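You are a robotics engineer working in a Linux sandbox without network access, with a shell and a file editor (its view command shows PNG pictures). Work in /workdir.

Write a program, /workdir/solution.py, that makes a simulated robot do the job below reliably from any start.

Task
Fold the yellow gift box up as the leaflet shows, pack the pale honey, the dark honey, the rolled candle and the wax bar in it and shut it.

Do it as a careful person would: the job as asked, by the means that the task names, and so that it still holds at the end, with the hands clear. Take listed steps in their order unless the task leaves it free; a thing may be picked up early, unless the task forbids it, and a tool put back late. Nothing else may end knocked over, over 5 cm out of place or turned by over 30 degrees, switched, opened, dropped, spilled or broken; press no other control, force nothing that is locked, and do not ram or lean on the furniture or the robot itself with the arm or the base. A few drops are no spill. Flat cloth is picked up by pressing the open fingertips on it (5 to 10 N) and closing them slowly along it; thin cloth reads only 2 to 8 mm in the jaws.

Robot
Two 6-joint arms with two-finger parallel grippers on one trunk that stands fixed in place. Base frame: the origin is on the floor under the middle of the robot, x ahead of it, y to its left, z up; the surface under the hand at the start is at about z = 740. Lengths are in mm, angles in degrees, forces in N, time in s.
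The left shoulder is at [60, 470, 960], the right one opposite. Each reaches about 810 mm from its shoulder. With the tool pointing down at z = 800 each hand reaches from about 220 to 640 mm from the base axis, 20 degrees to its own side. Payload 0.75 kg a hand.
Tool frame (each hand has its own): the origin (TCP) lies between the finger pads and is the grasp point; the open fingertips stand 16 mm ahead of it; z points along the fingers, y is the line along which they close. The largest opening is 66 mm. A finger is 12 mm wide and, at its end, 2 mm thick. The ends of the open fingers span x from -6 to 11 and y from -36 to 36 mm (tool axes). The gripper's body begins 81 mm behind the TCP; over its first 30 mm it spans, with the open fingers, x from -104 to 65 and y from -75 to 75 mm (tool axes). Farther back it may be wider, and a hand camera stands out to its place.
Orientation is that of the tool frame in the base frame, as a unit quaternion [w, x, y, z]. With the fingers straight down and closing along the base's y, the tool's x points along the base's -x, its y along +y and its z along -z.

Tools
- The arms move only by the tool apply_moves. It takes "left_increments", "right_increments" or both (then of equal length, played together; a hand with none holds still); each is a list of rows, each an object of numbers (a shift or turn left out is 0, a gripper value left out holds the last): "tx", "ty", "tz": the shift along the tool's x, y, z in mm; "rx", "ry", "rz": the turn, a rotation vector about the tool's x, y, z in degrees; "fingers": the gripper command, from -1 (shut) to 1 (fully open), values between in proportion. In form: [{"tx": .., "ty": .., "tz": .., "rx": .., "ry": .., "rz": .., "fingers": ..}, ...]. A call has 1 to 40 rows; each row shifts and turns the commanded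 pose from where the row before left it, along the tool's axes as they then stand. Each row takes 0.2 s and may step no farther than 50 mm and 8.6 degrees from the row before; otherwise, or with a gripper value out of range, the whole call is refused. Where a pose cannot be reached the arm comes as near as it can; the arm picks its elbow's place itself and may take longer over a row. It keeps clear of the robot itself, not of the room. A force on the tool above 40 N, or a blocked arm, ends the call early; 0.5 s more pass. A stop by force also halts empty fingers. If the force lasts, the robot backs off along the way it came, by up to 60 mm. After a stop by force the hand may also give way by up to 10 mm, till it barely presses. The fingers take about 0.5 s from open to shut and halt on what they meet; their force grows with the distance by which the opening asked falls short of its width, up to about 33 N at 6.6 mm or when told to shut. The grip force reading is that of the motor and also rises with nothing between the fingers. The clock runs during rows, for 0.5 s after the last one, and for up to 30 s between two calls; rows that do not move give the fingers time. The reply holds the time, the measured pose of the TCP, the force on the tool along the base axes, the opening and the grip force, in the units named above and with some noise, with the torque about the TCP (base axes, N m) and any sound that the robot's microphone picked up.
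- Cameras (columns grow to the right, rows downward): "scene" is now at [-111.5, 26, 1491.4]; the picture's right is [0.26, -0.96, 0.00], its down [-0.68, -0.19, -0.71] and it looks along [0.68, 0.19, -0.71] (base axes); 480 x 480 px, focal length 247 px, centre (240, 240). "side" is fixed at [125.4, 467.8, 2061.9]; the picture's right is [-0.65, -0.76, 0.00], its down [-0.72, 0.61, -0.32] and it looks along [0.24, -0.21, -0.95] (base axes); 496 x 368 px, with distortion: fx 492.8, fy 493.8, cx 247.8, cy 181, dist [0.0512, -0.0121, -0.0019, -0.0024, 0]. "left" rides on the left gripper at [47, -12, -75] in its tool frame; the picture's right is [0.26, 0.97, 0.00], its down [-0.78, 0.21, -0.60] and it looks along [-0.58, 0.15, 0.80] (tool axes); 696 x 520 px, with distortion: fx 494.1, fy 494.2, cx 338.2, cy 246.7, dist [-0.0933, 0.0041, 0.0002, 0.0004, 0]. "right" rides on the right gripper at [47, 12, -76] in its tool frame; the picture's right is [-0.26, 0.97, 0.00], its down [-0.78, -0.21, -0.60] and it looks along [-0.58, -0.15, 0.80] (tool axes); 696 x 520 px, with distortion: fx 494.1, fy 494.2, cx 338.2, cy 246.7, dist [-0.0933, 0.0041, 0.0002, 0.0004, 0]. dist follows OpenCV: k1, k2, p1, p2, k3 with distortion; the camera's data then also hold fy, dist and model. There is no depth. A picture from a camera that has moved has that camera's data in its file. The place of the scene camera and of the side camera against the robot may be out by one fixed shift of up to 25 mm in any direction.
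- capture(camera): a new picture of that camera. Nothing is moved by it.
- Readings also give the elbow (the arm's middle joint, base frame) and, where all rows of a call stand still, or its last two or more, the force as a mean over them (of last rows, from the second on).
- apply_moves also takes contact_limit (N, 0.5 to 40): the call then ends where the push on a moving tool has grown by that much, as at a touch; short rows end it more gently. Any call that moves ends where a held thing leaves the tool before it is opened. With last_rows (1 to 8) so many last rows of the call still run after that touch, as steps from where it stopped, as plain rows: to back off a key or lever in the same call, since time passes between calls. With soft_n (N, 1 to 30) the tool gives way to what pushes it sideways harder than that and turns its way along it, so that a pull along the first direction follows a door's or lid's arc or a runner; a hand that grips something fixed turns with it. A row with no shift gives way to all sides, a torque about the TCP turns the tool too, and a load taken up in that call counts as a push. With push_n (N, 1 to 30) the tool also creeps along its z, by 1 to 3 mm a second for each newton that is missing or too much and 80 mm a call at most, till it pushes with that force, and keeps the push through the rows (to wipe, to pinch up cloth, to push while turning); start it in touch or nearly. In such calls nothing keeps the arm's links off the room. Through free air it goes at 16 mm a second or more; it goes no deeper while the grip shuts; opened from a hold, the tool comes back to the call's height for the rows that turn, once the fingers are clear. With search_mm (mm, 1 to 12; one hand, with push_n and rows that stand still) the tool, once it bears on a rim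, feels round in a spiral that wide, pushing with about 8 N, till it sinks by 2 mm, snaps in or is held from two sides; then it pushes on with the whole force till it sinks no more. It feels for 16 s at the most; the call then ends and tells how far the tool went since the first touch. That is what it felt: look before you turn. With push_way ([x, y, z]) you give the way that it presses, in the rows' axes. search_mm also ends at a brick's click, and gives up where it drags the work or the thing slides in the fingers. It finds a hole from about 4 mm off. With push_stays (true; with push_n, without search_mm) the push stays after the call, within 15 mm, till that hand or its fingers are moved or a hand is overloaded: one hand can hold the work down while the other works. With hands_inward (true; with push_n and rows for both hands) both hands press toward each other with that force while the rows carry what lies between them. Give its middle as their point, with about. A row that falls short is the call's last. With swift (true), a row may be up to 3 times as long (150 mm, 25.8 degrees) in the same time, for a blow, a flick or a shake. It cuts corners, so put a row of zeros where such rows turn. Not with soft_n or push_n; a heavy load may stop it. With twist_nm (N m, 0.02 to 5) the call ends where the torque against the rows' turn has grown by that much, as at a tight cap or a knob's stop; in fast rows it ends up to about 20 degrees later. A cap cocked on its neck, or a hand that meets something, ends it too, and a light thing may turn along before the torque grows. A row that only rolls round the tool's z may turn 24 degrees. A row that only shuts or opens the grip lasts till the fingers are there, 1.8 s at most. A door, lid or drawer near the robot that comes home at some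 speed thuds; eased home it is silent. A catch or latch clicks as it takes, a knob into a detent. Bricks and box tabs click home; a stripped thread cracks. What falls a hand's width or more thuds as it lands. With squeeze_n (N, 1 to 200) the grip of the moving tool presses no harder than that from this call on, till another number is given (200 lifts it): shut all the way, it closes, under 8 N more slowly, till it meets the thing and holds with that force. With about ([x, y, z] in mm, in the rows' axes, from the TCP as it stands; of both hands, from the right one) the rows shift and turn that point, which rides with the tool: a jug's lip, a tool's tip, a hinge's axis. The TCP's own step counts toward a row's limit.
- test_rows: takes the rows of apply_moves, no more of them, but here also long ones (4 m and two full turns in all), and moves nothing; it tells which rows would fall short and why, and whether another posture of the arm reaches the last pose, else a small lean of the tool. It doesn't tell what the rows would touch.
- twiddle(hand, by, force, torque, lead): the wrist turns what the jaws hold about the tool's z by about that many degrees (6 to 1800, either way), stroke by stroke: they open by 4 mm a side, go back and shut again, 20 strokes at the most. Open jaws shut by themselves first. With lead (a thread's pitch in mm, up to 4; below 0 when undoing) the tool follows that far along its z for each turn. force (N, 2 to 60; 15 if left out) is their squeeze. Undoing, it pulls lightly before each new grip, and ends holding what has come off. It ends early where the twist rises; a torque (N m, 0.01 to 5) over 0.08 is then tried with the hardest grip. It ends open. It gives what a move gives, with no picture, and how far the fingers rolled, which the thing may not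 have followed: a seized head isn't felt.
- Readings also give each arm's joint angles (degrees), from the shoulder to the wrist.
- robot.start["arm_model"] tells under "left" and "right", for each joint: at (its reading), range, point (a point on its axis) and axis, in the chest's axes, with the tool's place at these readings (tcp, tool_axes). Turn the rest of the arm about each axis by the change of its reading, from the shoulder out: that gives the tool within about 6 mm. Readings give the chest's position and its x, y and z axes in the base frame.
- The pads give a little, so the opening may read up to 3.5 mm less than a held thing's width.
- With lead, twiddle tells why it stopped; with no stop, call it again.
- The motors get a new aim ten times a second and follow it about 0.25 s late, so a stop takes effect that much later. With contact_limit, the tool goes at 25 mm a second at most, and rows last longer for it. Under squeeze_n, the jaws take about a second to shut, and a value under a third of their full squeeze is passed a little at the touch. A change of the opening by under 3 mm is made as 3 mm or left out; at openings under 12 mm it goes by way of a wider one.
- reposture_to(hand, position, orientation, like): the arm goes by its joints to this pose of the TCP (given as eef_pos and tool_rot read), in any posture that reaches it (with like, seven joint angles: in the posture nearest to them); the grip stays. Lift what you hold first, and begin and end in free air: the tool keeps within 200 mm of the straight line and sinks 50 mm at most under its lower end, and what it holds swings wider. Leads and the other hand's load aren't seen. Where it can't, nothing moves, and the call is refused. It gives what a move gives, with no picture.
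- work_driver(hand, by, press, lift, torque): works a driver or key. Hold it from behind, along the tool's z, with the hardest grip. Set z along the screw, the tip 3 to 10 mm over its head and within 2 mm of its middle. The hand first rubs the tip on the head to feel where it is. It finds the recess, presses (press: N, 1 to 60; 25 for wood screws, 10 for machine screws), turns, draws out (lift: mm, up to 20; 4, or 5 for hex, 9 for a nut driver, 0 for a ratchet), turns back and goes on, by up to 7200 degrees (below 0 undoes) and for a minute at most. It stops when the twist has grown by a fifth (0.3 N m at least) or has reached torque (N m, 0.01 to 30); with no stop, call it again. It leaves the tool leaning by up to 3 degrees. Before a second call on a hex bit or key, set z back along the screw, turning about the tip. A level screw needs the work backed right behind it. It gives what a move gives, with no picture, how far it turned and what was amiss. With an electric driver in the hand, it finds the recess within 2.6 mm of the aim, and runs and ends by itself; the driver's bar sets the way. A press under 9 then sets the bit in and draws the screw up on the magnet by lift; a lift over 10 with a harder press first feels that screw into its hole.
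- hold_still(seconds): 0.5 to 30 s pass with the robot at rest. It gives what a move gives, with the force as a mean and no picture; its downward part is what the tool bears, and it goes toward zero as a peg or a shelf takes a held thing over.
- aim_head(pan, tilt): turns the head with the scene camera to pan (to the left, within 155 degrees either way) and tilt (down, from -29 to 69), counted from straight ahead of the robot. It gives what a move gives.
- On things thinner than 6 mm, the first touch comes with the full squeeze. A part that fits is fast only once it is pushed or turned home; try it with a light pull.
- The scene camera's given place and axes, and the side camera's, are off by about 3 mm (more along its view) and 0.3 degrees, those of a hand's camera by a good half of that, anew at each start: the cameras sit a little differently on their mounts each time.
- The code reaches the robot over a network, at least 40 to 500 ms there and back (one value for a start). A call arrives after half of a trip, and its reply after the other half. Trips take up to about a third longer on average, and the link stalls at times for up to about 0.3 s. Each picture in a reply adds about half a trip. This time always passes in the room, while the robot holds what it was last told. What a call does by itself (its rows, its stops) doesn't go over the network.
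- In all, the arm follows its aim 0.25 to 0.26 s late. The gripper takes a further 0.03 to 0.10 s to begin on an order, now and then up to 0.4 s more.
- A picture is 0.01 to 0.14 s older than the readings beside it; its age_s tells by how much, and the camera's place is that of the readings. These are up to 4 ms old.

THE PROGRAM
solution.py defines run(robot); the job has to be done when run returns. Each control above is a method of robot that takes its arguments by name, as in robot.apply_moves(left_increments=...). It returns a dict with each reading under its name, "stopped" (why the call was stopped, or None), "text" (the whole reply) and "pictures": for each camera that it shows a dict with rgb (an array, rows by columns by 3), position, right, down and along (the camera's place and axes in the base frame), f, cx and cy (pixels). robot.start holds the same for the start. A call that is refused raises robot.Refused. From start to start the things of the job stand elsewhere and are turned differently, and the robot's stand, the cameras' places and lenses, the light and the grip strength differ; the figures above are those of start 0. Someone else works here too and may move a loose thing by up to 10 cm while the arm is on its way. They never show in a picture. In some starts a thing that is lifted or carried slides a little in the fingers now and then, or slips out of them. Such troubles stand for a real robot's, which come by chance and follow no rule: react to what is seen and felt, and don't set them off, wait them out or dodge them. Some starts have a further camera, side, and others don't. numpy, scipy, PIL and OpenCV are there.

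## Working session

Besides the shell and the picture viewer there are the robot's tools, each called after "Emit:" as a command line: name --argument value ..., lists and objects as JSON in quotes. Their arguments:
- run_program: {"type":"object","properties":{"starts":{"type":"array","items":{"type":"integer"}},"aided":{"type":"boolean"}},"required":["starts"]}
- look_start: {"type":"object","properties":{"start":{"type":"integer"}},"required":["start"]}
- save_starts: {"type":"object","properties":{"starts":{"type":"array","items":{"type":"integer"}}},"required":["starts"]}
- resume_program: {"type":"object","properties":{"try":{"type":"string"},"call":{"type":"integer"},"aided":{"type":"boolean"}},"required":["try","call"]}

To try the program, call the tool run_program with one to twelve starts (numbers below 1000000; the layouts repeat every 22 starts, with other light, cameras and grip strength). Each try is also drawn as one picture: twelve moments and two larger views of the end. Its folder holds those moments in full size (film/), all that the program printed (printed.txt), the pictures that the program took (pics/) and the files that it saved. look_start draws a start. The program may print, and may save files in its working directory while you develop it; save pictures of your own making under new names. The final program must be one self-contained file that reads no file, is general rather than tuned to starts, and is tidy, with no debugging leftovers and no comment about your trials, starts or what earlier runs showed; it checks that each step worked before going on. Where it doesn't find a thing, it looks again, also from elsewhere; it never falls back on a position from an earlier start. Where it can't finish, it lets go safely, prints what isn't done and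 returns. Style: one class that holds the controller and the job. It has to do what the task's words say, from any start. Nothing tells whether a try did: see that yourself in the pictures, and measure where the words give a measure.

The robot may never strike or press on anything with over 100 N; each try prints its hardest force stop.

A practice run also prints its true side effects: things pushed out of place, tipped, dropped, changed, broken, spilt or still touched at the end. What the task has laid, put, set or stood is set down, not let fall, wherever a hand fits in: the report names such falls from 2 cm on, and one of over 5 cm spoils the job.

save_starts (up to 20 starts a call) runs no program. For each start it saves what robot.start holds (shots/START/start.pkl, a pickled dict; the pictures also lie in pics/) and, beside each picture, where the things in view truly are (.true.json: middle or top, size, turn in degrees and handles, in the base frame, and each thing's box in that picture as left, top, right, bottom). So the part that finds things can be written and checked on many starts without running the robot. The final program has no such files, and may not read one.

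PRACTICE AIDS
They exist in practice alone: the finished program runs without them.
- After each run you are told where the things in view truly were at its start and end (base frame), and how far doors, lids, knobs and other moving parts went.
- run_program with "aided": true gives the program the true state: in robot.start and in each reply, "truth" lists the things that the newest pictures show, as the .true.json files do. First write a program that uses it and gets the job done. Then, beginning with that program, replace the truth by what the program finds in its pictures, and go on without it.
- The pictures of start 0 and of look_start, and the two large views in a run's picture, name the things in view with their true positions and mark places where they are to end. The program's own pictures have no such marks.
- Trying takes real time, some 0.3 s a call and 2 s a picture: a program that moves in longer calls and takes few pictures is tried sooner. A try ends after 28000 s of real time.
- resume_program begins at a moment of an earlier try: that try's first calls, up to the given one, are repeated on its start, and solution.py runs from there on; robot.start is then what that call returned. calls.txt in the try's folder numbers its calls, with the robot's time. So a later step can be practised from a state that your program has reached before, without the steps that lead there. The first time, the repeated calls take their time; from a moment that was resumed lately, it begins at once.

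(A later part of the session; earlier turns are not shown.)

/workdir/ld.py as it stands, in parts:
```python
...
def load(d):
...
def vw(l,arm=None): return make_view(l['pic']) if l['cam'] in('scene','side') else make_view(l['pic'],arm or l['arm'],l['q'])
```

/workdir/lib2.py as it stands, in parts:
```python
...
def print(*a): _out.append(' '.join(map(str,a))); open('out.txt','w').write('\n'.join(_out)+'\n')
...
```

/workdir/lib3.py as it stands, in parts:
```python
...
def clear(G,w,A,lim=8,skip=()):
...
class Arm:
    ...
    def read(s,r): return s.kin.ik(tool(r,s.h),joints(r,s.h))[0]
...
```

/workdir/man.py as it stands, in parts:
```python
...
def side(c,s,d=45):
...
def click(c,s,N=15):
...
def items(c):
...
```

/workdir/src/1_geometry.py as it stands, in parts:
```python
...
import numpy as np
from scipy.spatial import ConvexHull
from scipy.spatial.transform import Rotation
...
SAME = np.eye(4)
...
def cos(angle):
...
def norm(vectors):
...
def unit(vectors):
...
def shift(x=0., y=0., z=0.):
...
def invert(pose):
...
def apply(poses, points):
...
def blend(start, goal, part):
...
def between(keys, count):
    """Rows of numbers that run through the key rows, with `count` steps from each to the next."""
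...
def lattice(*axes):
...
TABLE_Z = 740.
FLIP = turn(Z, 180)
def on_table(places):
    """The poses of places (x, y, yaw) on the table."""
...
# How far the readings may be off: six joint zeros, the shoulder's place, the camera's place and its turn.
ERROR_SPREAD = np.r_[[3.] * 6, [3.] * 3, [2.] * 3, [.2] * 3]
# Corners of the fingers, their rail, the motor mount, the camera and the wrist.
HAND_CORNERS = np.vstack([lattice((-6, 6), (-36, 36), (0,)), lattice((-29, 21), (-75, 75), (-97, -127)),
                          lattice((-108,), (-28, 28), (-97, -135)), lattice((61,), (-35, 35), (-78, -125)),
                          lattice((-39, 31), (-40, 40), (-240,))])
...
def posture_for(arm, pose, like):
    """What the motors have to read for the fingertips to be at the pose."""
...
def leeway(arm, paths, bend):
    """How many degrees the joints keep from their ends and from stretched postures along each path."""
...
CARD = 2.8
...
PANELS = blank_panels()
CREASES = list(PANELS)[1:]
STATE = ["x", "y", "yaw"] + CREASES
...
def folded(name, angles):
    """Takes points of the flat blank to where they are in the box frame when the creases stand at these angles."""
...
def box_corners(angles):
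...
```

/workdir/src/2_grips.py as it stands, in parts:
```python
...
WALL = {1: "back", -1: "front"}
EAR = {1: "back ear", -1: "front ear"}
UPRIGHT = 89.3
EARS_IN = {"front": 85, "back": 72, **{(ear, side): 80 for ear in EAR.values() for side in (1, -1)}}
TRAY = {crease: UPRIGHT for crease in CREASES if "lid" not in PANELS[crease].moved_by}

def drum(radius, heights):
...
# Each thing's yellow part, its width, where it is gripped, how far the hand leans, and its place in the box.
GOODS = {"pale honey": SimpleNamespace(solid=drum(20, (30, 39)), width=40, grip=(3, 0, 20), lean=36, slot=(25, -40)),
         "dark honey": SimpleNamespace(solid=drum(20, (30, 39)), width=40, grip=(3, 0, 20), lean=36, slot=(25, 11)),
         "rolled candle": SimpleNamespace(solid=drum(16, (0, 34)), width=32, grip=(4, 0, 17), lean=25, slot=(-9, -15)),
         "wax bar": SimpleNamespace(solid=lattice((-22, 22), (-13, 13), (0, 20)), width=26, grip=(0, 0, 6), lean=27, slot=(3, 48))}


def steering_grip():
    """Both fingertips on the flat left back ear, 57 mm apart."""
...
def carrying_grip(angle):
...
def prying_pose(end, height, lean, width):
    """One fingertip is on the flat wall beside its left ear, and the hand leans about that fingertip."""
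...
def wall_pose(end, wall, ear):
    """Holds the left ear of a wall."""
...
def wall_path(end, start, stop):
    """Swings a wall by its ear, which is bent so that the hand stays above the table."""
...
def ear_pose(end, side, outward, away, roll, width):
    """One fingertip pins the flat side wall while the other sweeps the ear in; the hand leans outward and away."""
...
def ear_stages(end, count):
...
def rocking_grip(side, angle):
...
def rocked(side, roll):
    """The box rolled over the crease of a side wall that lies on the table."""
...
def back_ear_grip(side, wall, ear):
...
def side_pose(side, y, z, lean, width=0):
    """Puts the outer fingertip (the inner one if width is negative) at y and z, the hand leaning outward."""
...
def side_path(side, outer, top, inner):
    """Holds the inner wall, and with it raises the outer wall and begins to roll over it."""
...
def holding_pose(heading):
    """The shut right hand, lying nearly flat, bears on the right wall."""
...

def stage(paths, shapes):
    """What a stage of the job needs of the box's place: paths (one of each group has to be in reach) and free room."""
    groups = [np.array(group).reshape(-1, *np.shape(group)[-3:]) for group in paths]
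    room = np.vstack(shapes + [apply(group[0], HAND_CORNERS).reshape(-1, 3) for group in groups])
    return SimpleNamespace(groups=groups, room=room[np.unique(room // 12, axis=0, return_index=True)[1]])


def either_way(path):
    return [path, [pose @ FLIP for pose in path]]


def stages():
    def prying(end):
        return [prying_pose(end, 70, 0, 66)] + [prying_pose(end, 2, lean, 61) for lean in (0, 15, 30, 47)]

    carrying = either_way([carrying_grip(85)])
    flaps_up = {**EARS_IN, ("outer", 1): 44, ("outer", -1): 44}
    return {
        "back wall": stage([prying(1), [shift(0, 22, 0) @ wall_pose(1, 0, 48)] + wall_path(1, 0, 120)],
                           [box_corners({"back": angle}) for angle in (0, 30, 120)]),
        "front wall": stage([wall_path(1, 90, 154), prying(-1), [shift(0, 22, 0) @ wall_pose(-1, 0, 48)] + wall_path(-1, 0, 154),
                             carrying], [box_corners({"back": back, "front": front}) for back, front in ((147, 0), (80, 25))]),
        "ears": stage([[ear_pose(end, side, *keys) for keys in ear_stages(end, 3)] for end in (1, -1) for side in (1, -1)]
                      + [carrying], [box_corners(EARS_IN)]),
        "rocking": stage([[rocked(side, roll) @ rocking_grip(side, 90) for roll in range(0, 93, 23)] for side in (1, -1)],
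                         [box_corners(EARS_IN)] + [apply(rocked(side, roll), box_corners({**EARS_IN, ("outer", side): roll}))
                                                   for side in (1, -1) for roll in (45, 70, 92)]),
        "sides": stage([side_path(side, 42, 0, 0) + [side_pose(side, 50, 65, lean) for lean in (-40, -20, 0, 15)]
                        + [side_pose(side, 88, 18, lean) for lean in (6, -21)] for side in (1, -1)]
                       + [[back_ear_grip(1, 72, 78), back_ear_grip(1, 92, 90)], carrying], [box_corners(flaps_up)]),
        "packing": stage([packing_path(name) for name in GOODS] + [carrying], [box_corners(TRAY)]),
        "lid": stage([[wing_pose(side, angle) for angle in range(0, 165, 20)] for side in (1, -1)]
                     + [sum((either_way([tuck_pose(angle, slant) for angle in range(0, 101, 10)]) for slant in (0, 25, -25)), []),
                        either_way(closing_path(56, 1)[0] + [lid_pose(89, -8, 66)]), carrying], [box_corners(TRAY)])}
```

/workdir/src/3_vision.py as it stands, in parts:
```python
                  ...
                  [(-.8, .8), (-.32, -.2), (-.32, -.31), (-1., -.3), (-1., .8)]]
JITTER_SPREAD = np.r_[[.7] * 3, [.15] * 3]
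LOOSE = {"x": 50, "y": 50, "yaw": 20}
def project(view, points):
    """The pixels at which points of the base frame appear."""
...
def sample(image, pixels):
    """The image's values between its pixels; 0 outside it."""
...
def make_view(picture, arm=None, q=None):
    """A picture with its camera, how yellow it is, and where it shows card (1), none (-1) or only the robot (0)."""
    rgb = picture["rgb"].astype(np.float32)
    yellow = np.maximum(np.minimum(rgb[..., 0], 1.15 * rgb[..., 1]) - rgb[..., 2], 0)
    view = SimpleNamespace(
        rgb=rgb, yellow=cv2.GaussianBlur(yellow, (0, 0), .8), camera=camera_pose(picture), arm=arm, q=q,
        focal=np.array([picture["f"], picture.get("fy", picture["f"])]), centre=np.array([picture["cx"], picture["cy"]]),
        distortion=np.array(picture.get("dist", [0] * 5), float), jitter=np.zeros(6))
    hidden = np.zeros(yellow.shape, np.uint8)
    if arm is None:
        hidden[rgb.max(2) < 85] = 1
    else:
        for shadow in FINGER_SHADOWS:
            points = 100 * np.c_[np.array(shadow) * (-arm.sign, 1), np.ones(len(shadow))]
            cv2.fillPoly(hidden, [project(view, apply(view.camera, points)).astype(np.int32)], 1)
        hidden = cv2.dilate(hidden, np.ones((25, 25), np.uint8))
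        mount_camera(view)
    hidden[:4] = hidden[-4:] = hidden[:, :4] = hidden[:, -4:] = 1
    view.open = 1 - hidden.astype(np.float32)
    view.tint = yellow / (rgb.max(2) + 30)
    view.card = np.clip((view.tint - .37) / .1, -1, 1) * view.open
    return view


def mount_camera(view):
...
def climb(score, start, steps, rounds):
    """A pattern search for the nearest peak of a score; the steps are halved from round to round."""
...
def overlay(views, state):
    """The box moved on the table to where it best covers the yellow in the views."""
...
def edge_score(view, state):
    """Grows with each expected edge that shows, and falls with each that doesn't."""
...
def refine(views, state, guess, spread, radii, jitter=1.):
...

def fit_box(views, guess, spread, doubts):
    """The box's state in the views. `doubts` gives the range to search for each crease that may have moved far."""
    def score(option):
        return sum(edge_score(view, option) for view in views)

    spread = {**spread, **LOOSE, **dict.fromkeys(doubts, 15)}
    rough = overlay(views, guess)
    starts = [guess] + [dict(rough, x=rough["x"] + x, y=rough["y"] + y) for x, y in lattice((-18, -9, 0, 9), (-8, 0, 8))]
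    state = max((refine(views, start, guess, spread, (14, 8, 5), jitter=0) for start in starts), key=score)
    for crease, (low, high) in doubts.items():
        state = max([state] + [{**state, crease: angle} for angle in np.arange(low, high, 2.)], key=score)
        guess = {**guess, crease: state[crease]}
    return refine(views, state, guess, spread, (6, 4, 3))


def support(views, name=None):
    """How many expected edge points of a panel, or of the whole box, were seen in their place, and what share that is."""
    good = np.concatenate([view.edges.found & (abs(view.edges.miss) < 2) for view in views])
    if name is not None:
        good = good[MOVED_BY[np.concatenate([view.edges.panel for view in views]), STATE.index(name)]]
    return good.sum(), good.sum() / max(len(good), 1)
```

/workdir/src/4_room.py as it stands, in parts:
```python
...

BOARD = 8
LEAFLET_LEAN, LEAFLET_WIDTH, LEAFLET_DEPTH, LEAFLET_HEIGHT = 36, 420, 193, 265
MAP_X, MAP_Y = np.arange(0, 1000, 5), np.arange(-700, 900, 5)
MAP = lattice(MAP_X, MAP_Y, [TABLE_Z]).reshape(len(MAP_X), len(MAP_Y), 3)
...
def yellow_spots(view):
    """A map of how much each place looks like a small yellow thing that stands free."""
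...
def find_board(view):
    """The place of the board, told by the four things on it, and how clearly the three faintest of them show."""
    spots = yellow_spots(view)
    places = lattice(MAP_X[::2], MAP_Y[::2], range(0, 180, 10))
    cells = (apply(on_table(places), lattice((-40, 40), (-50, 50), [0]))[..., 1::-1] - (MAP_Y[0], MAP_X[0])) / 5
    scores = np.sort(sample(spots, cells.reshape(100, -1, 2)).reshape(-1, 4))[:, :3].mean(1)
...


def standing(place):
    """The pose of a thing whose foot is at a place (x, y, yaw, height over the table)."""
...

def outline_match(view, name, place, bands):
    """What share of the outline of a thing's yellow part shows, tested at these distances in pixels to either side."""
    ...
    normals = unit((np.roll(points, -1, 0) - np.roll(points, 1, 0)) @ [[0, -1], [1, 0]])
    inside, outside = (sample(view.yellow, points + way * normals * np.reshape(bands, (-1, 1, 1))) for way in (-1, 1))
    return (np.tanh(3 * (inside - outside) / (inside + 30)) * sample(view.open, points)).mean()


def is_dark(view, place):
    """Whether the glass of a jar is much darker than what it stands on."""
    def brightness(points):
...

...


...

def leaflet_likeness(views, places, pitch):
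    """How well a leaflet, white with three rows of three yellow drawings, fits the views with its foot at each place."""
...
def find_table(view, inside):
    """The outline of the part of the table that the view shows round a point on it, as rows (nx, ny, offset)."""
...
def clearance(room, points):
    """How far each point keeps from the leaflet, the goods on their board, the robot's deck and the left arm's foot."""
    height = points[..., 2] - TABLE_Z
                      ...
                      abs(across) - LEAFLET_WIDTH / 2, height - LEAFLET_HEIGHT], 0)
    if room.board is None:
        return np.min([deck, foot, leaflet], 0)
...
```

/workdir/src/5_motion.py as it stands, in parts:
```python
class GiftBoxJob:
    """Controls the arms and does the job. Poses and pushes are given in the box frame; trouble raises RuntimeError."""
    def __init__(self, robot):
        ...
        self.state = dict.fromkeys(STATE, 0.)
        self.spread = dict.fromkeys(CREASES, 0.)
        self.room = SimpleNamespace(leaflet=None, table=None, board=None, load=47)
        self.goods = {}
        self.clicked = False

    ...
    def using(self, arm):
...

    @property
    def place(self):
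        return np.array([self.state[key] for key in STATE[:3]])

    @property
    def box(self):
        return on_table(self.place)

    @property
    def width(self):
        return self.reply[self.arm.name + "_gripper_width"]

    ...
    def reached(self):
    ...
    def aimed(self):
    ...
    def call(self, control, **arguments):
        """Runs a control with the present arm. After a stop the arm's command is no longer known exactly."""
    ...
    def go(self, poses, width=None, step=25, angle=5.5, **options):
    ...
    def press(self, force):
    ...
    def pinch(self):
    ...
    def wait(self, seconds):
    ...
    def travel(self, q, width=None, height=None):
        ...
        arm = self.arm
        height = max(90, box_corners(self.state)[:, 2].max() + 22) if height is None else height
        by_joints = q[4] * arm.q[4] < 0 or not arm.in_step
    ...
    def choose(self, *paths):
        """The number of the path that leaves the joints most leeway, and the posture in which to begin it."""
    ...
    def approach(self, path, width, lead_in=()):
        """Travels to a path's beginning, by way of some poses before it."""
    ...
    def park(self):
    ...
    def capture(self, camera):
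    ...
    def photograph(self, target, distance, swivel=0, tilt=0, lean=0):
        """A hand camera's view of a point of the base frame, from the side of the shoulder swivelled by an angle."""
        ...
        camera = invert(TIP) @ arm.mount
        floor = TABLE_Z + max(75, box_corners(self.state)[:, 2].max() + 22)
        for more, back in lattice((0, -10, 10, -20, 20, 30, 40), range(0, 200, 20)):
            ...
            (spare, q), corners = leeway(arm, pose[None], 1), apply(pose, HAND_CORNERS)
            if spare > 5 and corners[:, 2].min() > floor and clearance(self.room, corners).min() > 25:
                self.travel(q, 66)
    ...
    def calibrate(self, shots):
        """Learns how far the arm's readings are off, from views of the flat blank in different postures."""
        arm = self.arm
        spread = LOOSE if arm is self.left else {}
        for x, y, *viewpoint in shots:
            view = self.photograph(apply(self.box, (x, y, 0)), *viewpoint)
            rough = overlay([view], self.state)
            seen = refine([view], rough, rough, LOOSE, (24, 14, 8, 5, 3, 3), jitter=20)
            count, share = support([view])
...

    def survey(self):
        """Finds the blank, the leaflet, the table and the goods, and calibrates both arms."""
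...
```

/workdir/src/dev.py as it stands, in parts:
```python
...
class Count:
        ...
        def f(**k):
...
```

View /workdir/v/a.png

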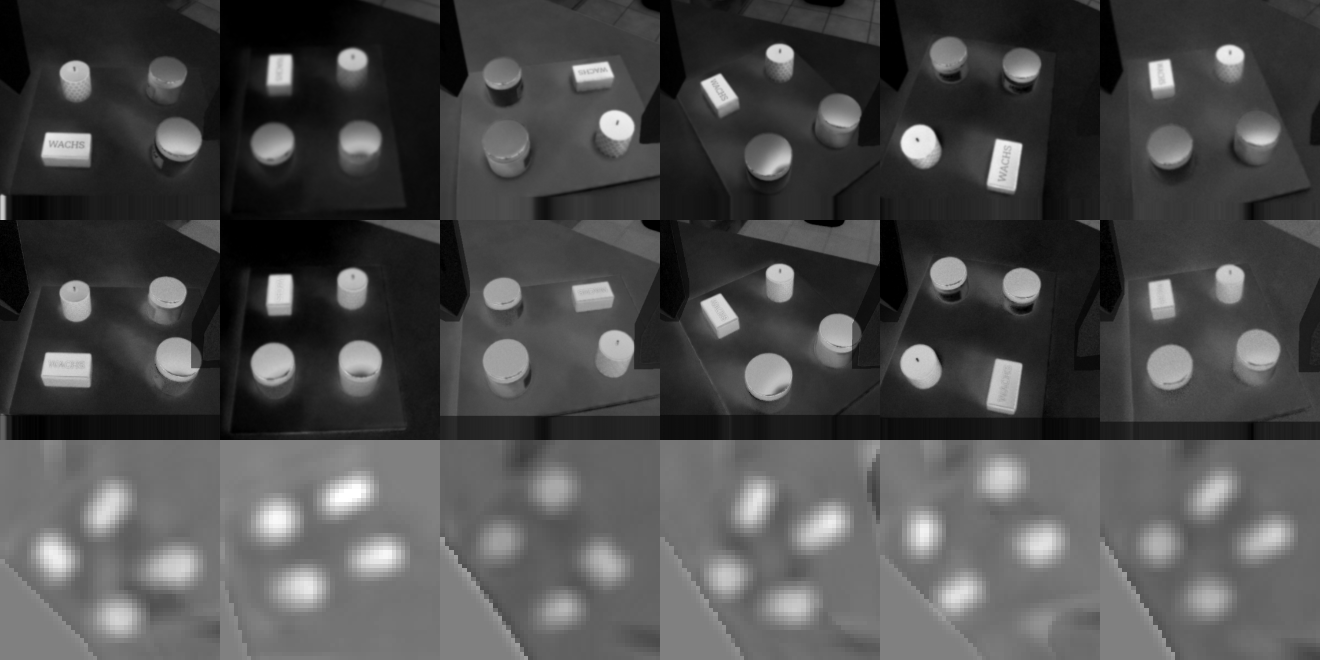

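```bash
cd /workdir && grep STOP runs/096_start0/out.txt; python3 - <<'E'
s=open('src/3_vision.py').read()
s=s.replace('''    rgb = picture["rgb"].astype(np.float32)
''','''    rgb = picture["rgb"].astype(np.float32)
    cast = np.median(np.vstack([rgb[(rgb.min(2) > .6 * rgb.max(2)) & (rgb.max(2) > 90)], np.ones((500, 3), np.float32)]), 0)
    rgb *= cast[1] / cast * WARM_GREY
''')
s=s.replace('''        hidden = cv2.dilate(hidden, np.ones((25, 25), np.uint8))
        mount_camera(view)
''','''        mount_camera(view)
        deck = lattice(range(0, 186, 5), range(-100, 700, 5), [TABLE_Z + 93])
        for spot, depth in zip(project(view, deck).astype(int).tolist(), apply(invert(view.camera), deck)[:, 2]):
            cv2.circle(hidden, spot, int(2000 / max(depth, 50)), 1, -1)
        hidden = cv2.dilate(hidden, np.ones((25, 25), np.uint8))
''')
s=s.replace("JITTER_SPREAD =","WARM_GREY = np.float32([1.02, 1, .95])\nJITTER_SPREAD =",1)
open('src/3_vision.py','w').write(s)
s=open('src/4_room.py').read()
a=s.index('def is_dark'); b=s.index('def leaflet_likeness')
s=s[:a]+'''def match_good(view, name, spot):
    """The place near a spot at which a thing matches best, on the board or on the table, and how well."""
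    matches = []
    for yaw, height in lattice((0, 60, 120) if name == "wax bar" else [0], (0, BOARD)):
        place = np.r_[spot[:2], yaw, height]
        for bands, step in ((3, 7, 12), 6), ((1.5, 3), 1):
            place, score = climb(lambda at: outline_match(view, name, at, bands), place, step * np.array([1, 1, 2, 0]), 3)
        matches.append((place, score))
    return max(matches, key=lambda match: match[1])


def glass_shade(view, place):
    """How bright (0 to 1) the side of a jar is."""
    points = apply(standing(place), drum(18, (14, 18, 22, 26)))
    facing = unit(points[:, :2] - place[:2]) @ unit(view.camera[:2, 3] - place[:2]) > .5
    return np.percentile(sample(view.rgb[..., 1], project(view, points[facing])), 30) / 255


def find_goods(view, names, middle):
    """The places of those of the named things that the view shows round a point."""
    spots = yellow_spots(view)
    peaks = MAP[(spots > .1) & (spots == cv2.dilate(spots, np.ones((9, 9)))) & (norm(MAP[..., :2] - middle[:2]) < 220)]
    matches = [[match_good(view, name, peak) for peak in peaks] for name in names]
    merits = [[score + glass_shade(view, place) * {"pale honey": .1, "dark honey": -.1}.get(name, 0) for place, score in row]
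              for name, row in zip(names, matches)]
    pairs = zip(*linear_sum_assignment(np.array(merits), maximize=True))
    return {names[row]: matches[row][column][0] for row, column in pairs if matches[row][column][1] > .55}


'''+s[b:]
s=s.replace("sample(view.yellow, points + way","sample(view.tint, points + way").replace("np.tanh(3 * (inside - outside) / (inside + 30))","np.tanh(5 * (inside - outside))")
open('src/4_room.py','w').write(s)
s=open('src/1_geometry.py').read()
s=s.replace("from scipy.spatial import Conv","from scipy.optimize import linear_sum_assignment\nfrom scipy.spatial import Conv").replace("np.r_[[3.] * 6, [3.] * 3,","np.r_[[3.] * 6, 8, 8, 3,")
open('src/1_geometry.py','w').write(s)
E
cat > u5.py <<'E'
from ld import *
for d in sorted(glob.glob('data/097_*')):
    L=load(d); T=L[-1]['things']; b=T['honey gift fittings board']; v=vw(L[12]); t=time.time(); p,s=find_board(v); print(d[-7:],'board',p-(*b['centre'][:2],b['yaw']%180),round(s,2),round(time.time()-t,1))
    for i in (11,-2):
        v=vw(L[i]); o=[]; t=time.time(); G=find_goods(v,list(GOODS),np.array(b['centre'])); t=time.time()-t
        for n in GOODS:
            p=G.get(n); others=[match_good(v,n,G[m])[1] for m in G if m[-4:]!=n[-4:]]
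            o.append('None' if p is None else f"{p[:2]-T[n]['centre'][:2]} z{p[3]:.0f} {match_good(v,n,p)[1]:.2f}/{max(others):.2f}"+(f" y{(p[2]-T[n]['yaw']+90)%180-90:.0f}" if 'wax' in n else ''))
        print('  ',' | '.join(o),round(t,1))
E
python3 u5.py
```

```text
77 STOP stopped in row 2 (left hand): the force on the tool passed its limit at 45 N (the readings are from after the 
_start1 board [19.  7.  8.] 0.27 0.2
   [ -6.5 -12.5] z0 0.86/0.45 | [-8.2 -9.8] z0 0.67/0.45 | [-9.8 -5.5] z8 0.88/0.37 | [-5.5 -8.2] z0 0.91/0.57 y0 0.9
   None | [ 48. -61.] z0 0.87/0.42 | [-9.2 -3.8] z8 0.86/0.56 | [-5.  2.] z0 0.88/0.55 y0 1.5
start11 board [24.  8. -1.] 0.25 0.1
   [14.2 -2.2] z0 0.72/0.52 | [16.  -0.5] z0 0.86/0.52 | [14.8  1.5] z8 0.81/0.74 | [17.5 -3.5] z0 0.90/0.60 y0 0.9
   None | [14.2  6. ] z8 0.89/0.45 | [14.   3.8] z8 0.75/0.37 | [19.5  6.5] z0 0.85/0.52 y0 1.9
start12 board [26. -7. -5.] 0.29 0.1
   [ 1.5 -7. ] z0 0.87/0.51 | [-2.8 -5.2] z8 0.89/0.51 | [-3.2 -5. ] z8 0.82/0.43 | [  0.  -13.8] z0 0.86/0.54 y-1 1.3
   [-1.2  0.5] z0 0.87/0.49 | [-0.8 -1.5] z0 0.88/0.49 | [-5.  -3.5] z8 0.86/0.51 | [-3.  -3.5] z0 0.85/0.44 y-0 1.6
start15 board [17.  7.  3.] 0.31 0.1
   [ -0.8 -10.5] z0 0.59/0.45 | [ 0.5 -9. ] z0 0.86/0.45 | [-3. -7.] z8 0.88/0.49 | [  3. -11.] z0 0.83/0.59 y-0 1.1
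   None | [3. 1.] z0 0.88/0.53 | [ 0. -5.] z8 0.91/0.45 | [ 5.5 -1.2] z0 0.91/0.48 y-0 1.0
_start6 board [2. 0. 9.] 0.35 0.1
   [19.2  6.5] z0 0.89/0.58 | [13.5  8.8] z8 0.87/0.58 | [11.5 10. ] z8 0.88/0.51 | [11.5  9. ] z8 0.88/0.44 y2 1.3
   [14.2 12.2] z0 0.85/0.50 | [11.8  9.8] z0 0.81/0.50 | [7.5 9.5] z8 0.84/0.46 | [ 8.8 12. ] z0 0.76/0.53 y2 1.7
_start7 board [-3. -6. -4.] 0.3 0.1
   [ 9.5 -6.8] z0 0.81/0.46 | [11.5 -5. ] z0 0.84/0.46 | [ 8.5 -2.5] z8 0.86/0.67 | [13.5 -8. ] z0 0.88/0.61 y0 1.2
   None | [8.2 0.2] z8 0.88/0.51 | [ 8.  -0.5] z8 0.87/0.43 | [13.   1.8] z0 0.87/0.46 y-0 0.9
```

```bash
cd /workdir && nproc && python3 - <<'E'
from ld import *
for n,r in enumerate(pickle.load(open('data/rooms.pkl','rb'))):
    t=r['table']; ins=lambda P:(P@t[:,:2].T+t[:,2]).max(1)<0
    y=np.arange(-700,900,5.); x=np.arange(0,1000,5.); f=lambda v,m:(int(v[m].min()),int(v[m].max())) if m.any() else None
    print(n,f(y,ins(np.c_[y*0+400,y])),f(x,ins(np.c_[x,x*0+400])),end=' | ')
E
grep -n "cz\|def parts" -A12 lib3.py | sed -n 1,22p | cut -c1-260
```

```text
2
0 (-325, 890) (240, 990) | 1 (-255, 890) (295, 990) | 2 (-225, 890) (240, 990) | 3 (-215, 890) (240, 990) | 4 (-270, 890) (240, 990) | 5 (-650, 880) (240, 990) | 6 (-415, 890) (240, 990) | 7 (-670, 855) (270, 990) | 8 (-370, 850) (240, 990) | 9 (-360, 850) (260, 990) | 10 (-385, 855) (240, 925) | 11 (-460, 760) (240, 990) | 12 (-545, 890) (240, 990) | 13 (-220, 890) (240, 990) | 14 (-400, 890) (240, 990) | 15 (-315, 890) (240, 990) | 16 (-325, 890) (240, 990) | 17 (-395, 890) (240, 990) | 18 (-315, 890) (260, 990) | 19 (-285, 890) (240, 990) | 85:def parts(w): return dict(BODY,fp=FING+[0,w/2,0],fm=(FING+[0,w/2,0])*[1,-1,1])
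86-def pdist(P,poly):
87-    a=np.array(poly,float); d=np.roll(a,-1,0)-a; r=P[:,None,:2]-a; t=np.clip((r*d).sum(2)/(d*d).sum(1),0,1)
88-    e=np.linalg.norm(r-t[...,None]*d,axis=2).min(1); c=d[:,0]*r[...,1]-d[:,1]*r[...,0]; e[(c>=0).all(1)|(c<=0).all(1)]=0
89-    return np.hypot(e,P[:,2]-1.4)-1.4
90-def clear(G,w,A,lim=8,skip=()):
91-    out={}
92-    for k,P in parts(w).items():
93-        P=ap(G,P)
94-        if P[:,2].min()<lim: out[k+'/table']=int(P[:,2].min())
95-        for n in PAN:
96-            if n in skip and k[0]=='f': continue
97-            d=pdist(ap(inv(panel(n,A)),P),PAN[n][3]).min()
```

```bash
cd /workdir && python3 - <<'E'
s=open('src/3_vision.py').read()
a=s.index('def fit_box'); b=s.index('def support')
s=s[:a]+'''def fit_box(views, before, spread, changes):
    """The box's state in the views, after an attempt to bring some creases to the angles given in `changes`."""
    def score(option):
        return sum(edge_score(view, option) for view in views)

    spread = {**spread, **LOOSE, **dict.fromkeys(changes, 15)}
    options = []
    for part in (1, .5, 0) if changes else [0]:
        guess = {**before, **{crease: before[crease] + part * (angle - before[crease]) for crease, angle in changes.items()}}
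        rough = overlay(views, guess)
        starts = [guess] + [dict(rough, x=rough["x"] + x, y=rough["y"] + y) for x, y in lattice((-18, -9, 0, 9), (-8, 0, 8))]
        options += [refine(views, start, guess, spread, (14, 8, 5), jitter=0) for start in starts]
    state = max(options, key=score)
    for crease, angle in changes.items():
        angles = np.arange(min(before[crease], angle) - 4, max(before[crease], angle) + 16, 2.)
        state = max([state] + [{**state, crease: other} for other in angles], key=score)
    return refine(views, state, {**before, **{crease: state[crease] for crease in changes}}, spread, (6, 4, 3))


'''+s[b:]
open('src/3_vision.py','w').write(s)

s=open('src/4_room.py').read()
a=s.index('def outline_match'); b=s.index('def leaflet_likeness')
s=s[:a]+'''def outline_match(views, name, place, bands):
    """What share of the outline of a thing's yellow part shows, tested at these distances in pixels to either side."""
    total = shown = 0
    for view in views:
        hull = cv2.convexHull(project(view, apply(standing(place), GOODS[name].solid)).astype(np.float32))[:, 0]
        hull = np.vstack([hull, hull[:1]])
        run = np.r_[0, np.cumsum(norm(np.diff(hull, axis=0)))]
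        points = np.stack([np.interp(np.linspace(0, run[-1], 60, endpoint=False), run, values) for values in hull.T], 1)
        normals = unit((np.roll(points, -1, 0) - np.roll(points, 1, 0)) @ [[0, -1], [1, 0]])
        inside, outside = (sample(view.tint, points + way * normals * np.reshape(bands, (-1, 1, 1))) for way in (-1, 1))
        seen = sample(view.open, points)
        total, shown = total + (np.tanh(5 * (inside - outside)) * seen).mean(), shown + seen.mean()
    return total / max(shown, .9)


def match_good(views, name, spot):
    """The place near a spot at which a thing matches best, on the board or on the table, and how well."""
    matches = []
    for yaw, height in lattice((0, 60, 120) if name == "wax bar" else [0], (0, BOARD)):
        place = np.r_[spot[:2], yaw, height]
        for bands, step in ((3, 7, 12), 6), ((1.5, 3), 1):
            place, score = climb(lambda at: outline_match(views, name, at, bands), place, step * np.array([1, 1, 2, 0]), 3)
        matches.append((place, score))
    return max(matches, key=lambda match: match[1])


def glass_shade(views, place):
    """How bright (0 to 1) the side of a jar is."""
    points = apply(standing(place), drum(18, (14, 18, 22, 26)))
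    shades = [[0]]
    for view in views:
        pixels = project(view, points[unit(points[:, :2] - place[:2]) @ unit(view.camera[:2, 3] - place[:2]) > .5])
        shades.append(sample(view.rgb[..., 1], pixels)[sample(view.open, pixels) > .9])
    return np.percentile(np.concatenate(shades), 30) / 255


def find_goods(views, names, middle):
    """The places of those of the named things that the views show round a point."""
    spots = np.max([yellow_spots(view) for view in views], 0)
    peaks = MAP[(spots > .1) & (spots == cv2.dilate(spots, np.ones((11, 11)))) & (norm(MAP[..., :2] - middle[:2]) < 220)]
    matches = [[match_good(views, name, peak) for peak in peaks] for name in names]
    merits = [[max(score, .6) + glass_shade(views, place) * {"pale honey": .1, "dark honey": -.1}.get(name, 0) * (score > .6)
               for place, score in row] for name, row in zip(names, matches)]
    pairs = zip(*linear_sum_assignment(np.array(merits), maximize=True))
    return {names[row]: matches[row][column][0] for row, column in pairs if matches[row][column][1] > .6}


def board_under(goods, guess):
    """The place of the board that puts most of the goods on their spots."""
    def nearness(place):
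        spots = apply(on_table(place), BOARD_SPOTS)[:, :2]
        return -sum(np.log(25 + norm(spots - good[:2]).min() ** 2) for good in goods.values())

    return max((climb(nearness, guess + (0, 0, yaw), (8, 8, 8), 4) for yaw in range(0, 180, 30)), key=lambda peak: peak[1])[0]


'''+s[b:]
s=s.replace("lattice((-40, 40), (-50, 50), [0]))[","BOARD_SPOTS)[").replace("BOARD = 8\n","BOARD, BOARD_SPOTS = 8, lattice((-40, 40), (-50, 50), [0])\n")
a=s.index('    if room.board is None:')
s=s[:a]+'''    gaps = [deck, foot, leaflet] + [np.maximum(norm(points[..., :2] - place[:2]) - 22, 2 * (height - place[3] - 39))
                                    for place in room.goods.values()]
    if room.board is not None:
        beside = (abs(apply(invert(on_table(room.board)), points)[..., :2]) - (80, 100)).max(-1)
        gaps.append(np.maximum(beside, 5 * (height - BOARD)))
    return np.min(gaps, 0)


'''
s=s.replace("the leaflet, the goods on their board, the robot's deck","the leaflet, the goods, their board, the robot's deck")
open('src/4_room.py','w').write(s)

s=open('src/2_grips.py').read()
s=s.replace("drum(20, (30, 39))","drum(19.3, (30, 39))").replace("lattice((-22, 22), (-13, 13), (0, 20))","lattice((-21.5, 21.5), (-12.5, 12.5), (0, 20))")
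s=s.replace(", width=26, grip=(0, 0, 6), lean=27, slot=(3, 48))}",", width=26, grip=(0, 0, 6), lean=27,\n                                    slot=(3, 48))}")
a=s.index('def stage(paths'); b=s.index('def either_way')
s=s[:a]+'''def stage(paths, shapes, helping=(), enough=30):
    """What a stage of the job needs of the box's place: one path of each group in reach, and free room.

    The paths are the left hand's, and `helping` are the right hand's.
    """
    groups = [(hand, np.array(group).reshape(-1, *np.shape(group)[-3:]))
              for hand, some in (("left", paths), ("right", helping)) for group in some]
    room = np.vstack(shapes + [apply(group[0], HAND_CORNERS).reshape(-1, 3) for _, group in groups])
    return SimpleNamespace(groups=groups, room=room[np.unique(room // 15, axis=0, return_index=True)[1]], enough=enough)


'''+s[b:]
s=s.replace('''for angle in (0, 30, 120)]),''','''for angle in (0, 30, 120)], enough=15),''')
s=s.replace('''carrying], [box_corners(TRAY)])}
''','''carrying], [box_corners(TRAY)],
                     helping=[[[holding_pose(heading)] for heading in HOLDING]])}


STAGES = stages()
''')
s=s.replace("UPRIGHT = 89.3\n","UPRIGHT = 89.3\nHOLDING = (93, 86, 100)\n")
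open('src/2_grips.py','w').write(s)

s=open('src/5_motion.py').read()
s=s.replace('''        self.spread = dict.fromkeys(CREASES, 0.)
        self.room = SimpleNamespace(leaflet=None, table=None, board=None, load=47)
        self.goods = {}
''','''        self.changes, self.locked = {}, set()
        self.room = SimpleNamespace(leaflet=None, table=None, board=None, goods={})
''')
s=s.replace("            seen = refine([view]","            refine([view]")
a=s.index('    def survey(self)')
s=s[:a].rstrip()+'''
        if len(arm.views) < .6 * len(shots):
            raise RuntimeError(f"the {arm.name} hand's camera doesn't see the flat box")

    def search(self, find, enough, what):
        """Looks round with the head until a thing is found; gives its place and the view."""
        for pan, tilt in (15, 45), (-12, 52), (35, 52), (10, 66), (10, 30):
            self.call("aim_head", pan=pan, tilt=tilt)
            view = make_view(self.capture("scene"))
            place, score = find(view)
            if score > enough:
                return place, view
        raise RuntimeError(f"{what} isn't seen")

    def survey(self):
        """Finds the blank, the leaflet, the table and the board, and calibrates both arms."""
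        room = self.room
        for arm in self.right, self.left:
            with self.using(arm):
                self.park()
        blank, view = self.search(find_blank, .6, "the flat box")
        self.state.update(zip(STATE, blank))
        room.table = find_table(view, blank[:2])
        room.leaflet = self.search(find_leaflet, .4, "the leaflet")[0]
        room.board = self.search(find_board, .1, "the board with the goods")[0]
        self.calibrate([(60, 0, 430), (20, 0, 300, 75), (0, 30, 240, 40, -30), (130, 0, 250, 0, 0, -15), (0, -30, 240, -40, 30),
                        (20, 0, 300, -75), (40, 0, 260, -140, 0, 20)])
        head_error = (self.place - blank) * (1, 1, 0)
        room.leaflet, room.board = room.leaflet + head_error, room.board + head_error
        room.table[:, 2] -= room.table[:, :2] @ head_error[:2]
        self.park()
        with self.using(self.right):
            self.calibrate([(30, -60, 420), (0, -120, 300, 45, -15), (60, -120, 300, -45, 15)])
            self.look_at_goods(list(GOODS), list(GOODS), room.board)
            self.park()

    def look(self):
        """Finds the box again and measures its creases, from more sides if those that were worked on don't show well."""
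        spread = {crease: .7 if crease in self.locked else 1.5 if self.state[crease] < 10 else 4 for crease in CREASES}
        middles = [apply(folded(crease, self.expected), PANELS[crease].corners).mean(0) for crease in self.changes]
        target = apply(self.box, np.mean(middles or [0 * X], 0) * (.3, .7, .5))
        views = []
        for viewpoint in (390,), (380, 35, -20), (380, -35, 20), (540,):
            views.append(self.photograph(target, *viewpoint))
            state = fit_box(views, self.state, spread, self.changes)
            if all(count > 7 and share > .45 for count, share in (support(views, name) for name in [None, *self.changes])):
                self.state, self.changes = state, {}
                return
        raise RuntimeError("the box isn't seen as it should be")

    def look_at_goods(self, names, wanted, near):
        """Finds the named things round a place, from two sides, and from farther off if a wanted one isn't there."""
        for distance, swivel in (250 + 35 * len(wanted), 45), (450, 25), (450, 70):
            views = [self.photograph(np.r_[near[:2], TABLE_Z + 30], distance, way * swivel) for way in (1, -1)]
            found = find_goods(views, names, near)
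            if len(found) == len(GOODS):
                self.room.board = board_under(found, self.room.board)
            self.room.goods.update(found)
            if set(wanted) <= set(found):
                return
        raise RuntimeError("not seen: " + ", ".join(set(wanted) - set(found)))

'''
s=s.replace('''    @property
    def width(self):''','''    @property
    def expected(self):
        return {**self.state, **self.changes}

    @property
    def headroom(self):
        """The height above which the hand is clear of the box and the goods."""
        return max(90, box_corners(self.expected)[:, 2].max() + 22, box_corners(self.state)[:, 2].max() + 22)

    @property
    def width(self):''')
s=s.replace("max(90, box_corners(self.state)[:, 2].max() + 22) if height is None else height","height or self.headroom")
s=s.replace("floor = TABLE_Z + max(75, box_corners(self.state)[:, 2].max() + 22)","height = self.headroom if norm(target[:2] - self.place[:2]) < 300 else 90")
s=s.replace("corners[:, 2].min() > floor and","corners[:, 2].min() > TABLE_Z + height and")
s=s.replace("        spread = LOOSE if arm is self.left else {}\n","        arm.views, spread = [], LOOSE if arm is self.left else {}\n")
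open('src/5_motion.py','w').write(s)
E
cat > src/6_job.py <<'E'
    # ------------------------------------------------------------ moving the box

    def merits(self, stage, places):
        """How much leeway and room (up to 30) a stage has with the box at each of these places."""
        table = self.room.table
        merits = np.minimum(-(places[:, :2] @ table[:, :2].T + table[:, 2]).max(1) - 35, 30)
        for hand, group in stage.groups:
            poses = on_table(places[merits > -10])[:, None]
            spare = np.max([leeway(getattr(self, hand), poses @ path, bend)[0] for path in group for bend in (1, -1)], 0)
            merits[merits > -10] = np.minimum(merits[merits > -10], 2 * spare)
        room = clearance(self.room, apply(on_table(places[merits > -10]), stage.room)).min(1)
        merits[merits > -10] = np.minimum(merits[merits > -10], room * 30 / stage.enough)
        return merits

    def better_place(self, name, grips):
        """A clearly better place for a stage, to which one of the grips can take the box; else its present place."""
        needs = STAGES[name]
        transport = stage([[[grip] for grip in grips]], [box_corners(self.expected)], enough=8)

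        def best(places, count):
            merits = self.merits(needs, places) - .02 * norm((places - self.place) * (1, 1, 3))
            order = np.argsort(-merits)[:200]
            ways = np.linspace(self.place, places[order], 5)[1:].reshape(-1, 3)
            merits = merits[order] + np.minimum(self.merits(transport, ways).reshape(4, -1).min(0) - 8, 0)
            return places[order[np.argsort(-merits)[:count]]], merits.max()

        coarse, _ = best(lattice(range(260, 560, 20), range(160, 640, 20), range(-70, 71, 10)), 5)
        fine, merit = best((coarse[:, None] + lattice(range(-15, 16, 5), range(-15, 16, 5), range(-6, 7, 2))).reshape(-1, 3), 1)
        return fine[0] if merit > 1.25 * self.merits(needs, self.place[None])[0] else self.place

    def way_to(self, place):
        return invert(self.box) @ on_table(np.linspace(self.place, place, 7))

    def steer(self):
        """Slides the flat blank, under two fingertips, to where its back wall can be raised."""
        for _ in range(4):
            self.look()
            grips = [steering_grip(), steering_grip() @ FLIP]
            place = self.better_place("back wall", grips)
            if (place == self.place).all():
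                return
            paths = [self.way_to(place) @ grip for grip in grips]
            path = paths[self.choose(*paths)[0]]
            self.approach([shift(z=6) @ path[0], *path], 57)
            self.go(path[0], step=2)
            self.press(18)
            self.go(path[1:], step=8, angle=2, push=-18 * Z)
            self.go([shift(z=6) @ path[-1], shift(z=40) @ path[-1]], step=10)
            self.state.update(zip(STATE, place))

    def carry(self, name):
        """Takes the box by its front wall to a good place for a stage."""
        for _ in range(3):
            grips = [carrying_grip(self.state["front"]) @ flip for flip in (SAME, FLIP)]
            place = self.better_place(name, grips)
            if (place == self.place).all():
                return
            paths = [self.way_to(place) @ grip for grip in grips]
            path = paths[self.choose(*paths)[0]]
            self.approach(path, 30, [path[0] @ shift(z=-30)])
            self.pinch()
            self.go([*shift(z=1) @ path, path[-1]], step=12, angle=3)
            self.grip(30)
            self.go(path[-1] @ shift(z=-60))
            self.state.update(zip(STATE, place))
            self.look()

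    # ------------------------------------------------------------ folding

    def require(self, crease, least):
        self.look()
        if self.state[crease] < least:
            raise RuntimeError(f"the crease {crease} stands at {self.state[crease]:.0f} degrees only")

    def pry_ear(self, end):
        """One fingertip pins the flat wall; the other bites the edge of its left ear and bends it up from the table."""
        span = 8.5 + 52.7 * cos(self.state[EAR[end], 1])
        self.approach([prying_pose(end, 8, -2, 66)] + [prying_pose(end, 2, lean, 61) for lean in range(0, 47, 5)], 66)
        self.changes = {(EAR[end], 1): 26}
        self.go(prying_pose(end, CARD, -2, 66), step=2)
        self.press(23)
        self.go([prying_pose(end, 2.5, -2, width) for width in np.interp(range(1, 7), (0, 3), (66, span))], 46,
                push=(0, -2, -23), squeeze_n=6.5)
        self.go([prying_pose(end, 2.5, lean, span - lean ** 2 / 400) for lean in np.r_[0, np.linspace(2, 47, 13)]],
                push=(0, -3, -26))
        back = between([(47, min(self.width + 1, 57)), (35, 60), (16, 64)], 4)
        self.go([prying_pose(end, 2.5, lean, width) for lean, width in back[1:]], back[:, 1], push=-15 * Z)
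        self.go([prying_pose(end, height, lean, 66) for height, lean in ((5, 14), (12, 14), (30, 12), (60, 0))], 66,
                squeeze_n=200)
        self.require((EAR[end], 1), 19)

    def raise_wall(self, end):
        """Swings a wall far past upright by its left ear, so that it stays upright; the back wall also moves the box on."""
        wall, ear = WALL[end], (EAR[end], 1)
        if self.state[wall] > 77:
            return
        if self.state[wall] < 20 and self.state[ear] < 19:
            self.pry_ear(end)
        rising = wall_path(end, self.state[wall] * (self.state[wall] > 6), 120)
        self.changes = {wall: 85, ear: 4}
        place = self.better_place("front wall", rising[-1:]) if end > 0 else self.place
        way = self.way_to(place)
        path = [*rising, *(shift(z=3) @ way[1:-1] @ rising[-1] if (place != self.place).any() else []),
                *way[-1] @ wall_path(end, 120, 154)]
        self.approach([shift(z=-1) @ path[0], *path], 56, [shift(0, 22, -1) @ path[0], shift(0, 11, -1) @ path[0]])
        self.go([path[0]] * 5, (56, 0), squeeze_n=200)
        self.pinch()
        self.go(path, step=15, angle=3)
        self.state.update(zip(STATE, place))
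        self.wait(4)
        self.go([shift(z=-1) @ wall_pose(end, 120, -10), wall_pose(end, 92, 0)], angle=3)
        self.grip(30)
        self.go(wall_pose(end, 92, 0) @ shift(z=-60))
        self.require(wall, 77)

    def fold_ear(self, end, side):
        """The fingers keep firmly on the card, so each piece of the path begins where they have really got to."""
        ear = EAR[end], side
        if self.state[ear] > 65:
            return
        keys = ear_stages(end, 8)
        release = [(*keys[-1, :3], width) for width in np.linspace(66, 25, 7)]
        path = [ear_pose(end, side, *key) for key in keys]
        self.approach([shift(z=6) @ path[0], *path], 66, [path[0] @ shift(z=-40)])
        self.changes = {ear: 80}
        self.go(path[0], step=2)
        self.press(13)
        slip, extra = np.zeros(3), 0
        for piece, force in [(keys[first:first + 5], 13) for first in range(0, len(keys) - 1, 4)] + [(np.array(release), 9)]:
            if force < 13:
                self.wait(3)
            poses = np.array([ear_pose(end, side, *key) for key in piece[1:]])
            self.go(shift(*slip) @ poses, piece[:, 3], angle=3, push=-(force + extra) * Z, squeeze_n=20)
            slip, extra = (self.reached() - poses[-1])[:3, 3], np.clip(extra + .4 * (force - self.load), -8, 8)
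            self.arm.q = posture_for(self.arm, self.box @ shift(*slip) @ poses[-1], self.arm.q)
        self.go(shift(z=5) @ self.aimed())
        self.require(ear, 65)

    def rock(self, side):
        """Rolls the box over a side wall, which stays behind on the table, so that this wall stands up half way."""
        if self.state["outer", side] > 33:
            return
        grip, leaning = rocking_grip(side, 88), shift(-.5 * (88 - self.state["front"]))
        path = [rocked(side, roll) @ rocking_grip(side, 90) for roll in np.linspace(0, 92, 13)]
        self.approach([leaning @ grip, *path], 40, [leaning @ grip @ shift(z=-20)])
        self.go([blend(leaning, SAME, part) @ grip for part in (.3, .6, 1, 1)], (40, 10, 0), squeeze_n=200)
        self.pinch()
        self.changes = {("outer", side): 44}
        self.go(path, angle=4)
        self.wait(2)
        self.go(path[::-1], angle=6)
        self.go([grip] * 3, 30)
        self.go(grip @ shift(z=-60))
        self.require(("outer", side), 33)

    def seat_back(self):
        """Sets the back wall upright by its left ear, which brings the back ears down on the base."""
        grip = back_ear_grip(1, self.state["back"], self.state["back ear", 1])
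        path = [grip, back_ear_grip(1, 92, 90), shift(z=-1) @ back_ear_grip(1, 93, 90)]
        self.approach(path, 34)
        self.pinch()
        self.go(path[1:], step=5, angle=3)
        self.go(back_ear_grip(1, 89, 88))
        self.grip(30)
        self.go(self.aimed() @ shift(z=-60))
        self.require("back", 78)

    def stroke(self, side, keys, count, **options):
        """Moves through key rows of `side_pose`."""
        rows = between(keys, count)
        self.go([side_pose(side, *row) for row in rows[1:]], abs(rows[:, 3]), angle=8, late=True, **options)

    def lock_side(self, side):
        """Raises a side wall, rolls its inner half over the ears and pushes it home until its tabs click."""
        creases = [(name, side) for name in ("outer", "top", "inner")]
        if creases[0] in self.locked:
            return
        path = side_path(side, *(self.state[crease] for crease in creases))
        self.approach(path + [side_pose(side, 60, 60, lean) for lean in range(-60, 25, 10)] + [side_pose(side, 90, 20, 0)], 32)
        self.pinch()
        self.changes = dict.fromkeys(creases, UPRIGHT)
        self.go(path[1:], angle=4)
        self.go([side_pose(side, *key) for key in ((53, 90, -59, 3), (52, 87, -57, 6), (51, 83, -53, 14), (49, 79, -48, 20),
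                                                   (48, 74, -43, 24))], (0, 0, 0, 14, 20, 24))
        self.stroke(side, [(48, 74, -43, 24), (48, 69, -20, 26), (48, 68, 15, 26), (48, 68, 15, 0)], 6)
        self.stroke(side, [(48, 68, 15, 0), (48, 68, -28, 0), (48, 68, -28, -64), (48, 67, 12, -64)], 8)
        self.stroke(side, [(48, 67, 12, -64), (44, 65, 10, -45), (38, 54, 4, -43), (36, 44, 0, -39)], 7)
        self.state.update(zip(STATE, apply(self.box, -20 * side * Y)[:2]))
        self.clicked = False
        self.stroke(side, [(56, 44, 0, -39), (68, 33, 0, -27), (66, 18, 0, -29), (74, 18, 2, -22)], 7, squeeze_n=200)
        self.stroke(side, [(74, 18, 2, -22), (80, 20, 6, -15), (85, 21, 6, -9), (88, 21, 0, -4), (90, 20, 0, 0)], 7)
        for lean in 11, 16, 21, 25:
            self.go(side_pose(side, 90 - .3 * lean, 18, -lean), angle=2)
            if self.clicked:
                break
        self.stroke(side, [(90 - .3 * lean, 18, -lean, 0), (70, 24, 0, -40), (70, 90, 0, -40)], 6)
        if not self.clicked:
            raise RuntimeError("the tabs of the side wall didn't click")
        self.locked.update(creases + [(ear, side) for ear in EAR.values()])
        self.state.update(dict.fromkeys(self.locked, UPRIGHT))
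        self.changes = {}
        self.look()

    def square_side(self, side):
        """Presses the top of a locked side wall flat."""
        self.approach([side_pose(side, 87, 76, 0)], 0)
        self.go(side_pose(side, 87, 66, 0), step=2)
        self.press(20)
        self.go([side_pose(side, 87, 72, 0), side_pose(side, 87, 100, 0)])

    # ------------------------------------------------------------ the whole job

    def let_go(self):
        """Frees the left hand from the box and lifts it clear."""
        if self.reached()[2, 3] < self.headroom:
            self.grip(max(30, self.width))
            self.go(shift(z=10) @ self.reached() @ shift(z=-40))

    def insist(self, step, *arguments):
        """Does a step; after trouble it lets go, looks at the box again and tries anew."""
        for attempt in range(ATTEMPTS):
            try:
                if attempt and step != self.survey:
                    self.let_go()
                    self.look()
                return step(*arguments)
            except RuntimeError:
                if attempt == ATTEMPTS - 1:
                    raise

    def steps(self):
        return [("finding the things", [(self.survey,)]),
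                ("the front and back walls", [(self.steer,), (self.raise_wall, 1), (self.raise_wall, -1)]),
                ("the ears", [(self.carry, "ears")] + [(self.fold_ear, end, side) for end in (-1, 1) for side in (-1, 1)]),
                ("the outer side walls", [(self.carry, "rocking"), (self.rock, -1), (self.rock, 1)]),
                ("the inner side walls", [(self.carry, "sides"), (self.seat_back,), (self.lock_side, 1), (self.lock_side, -1),
                                          (self.square_side, -1), (self.square_side, 1)])]


E
sed -i 's/^class GiftBoxJob:/ATTEMPTS = 5\n\n\nclass GiftBoxJob:/' src/5_motion.py
```

```text
(no output)
```

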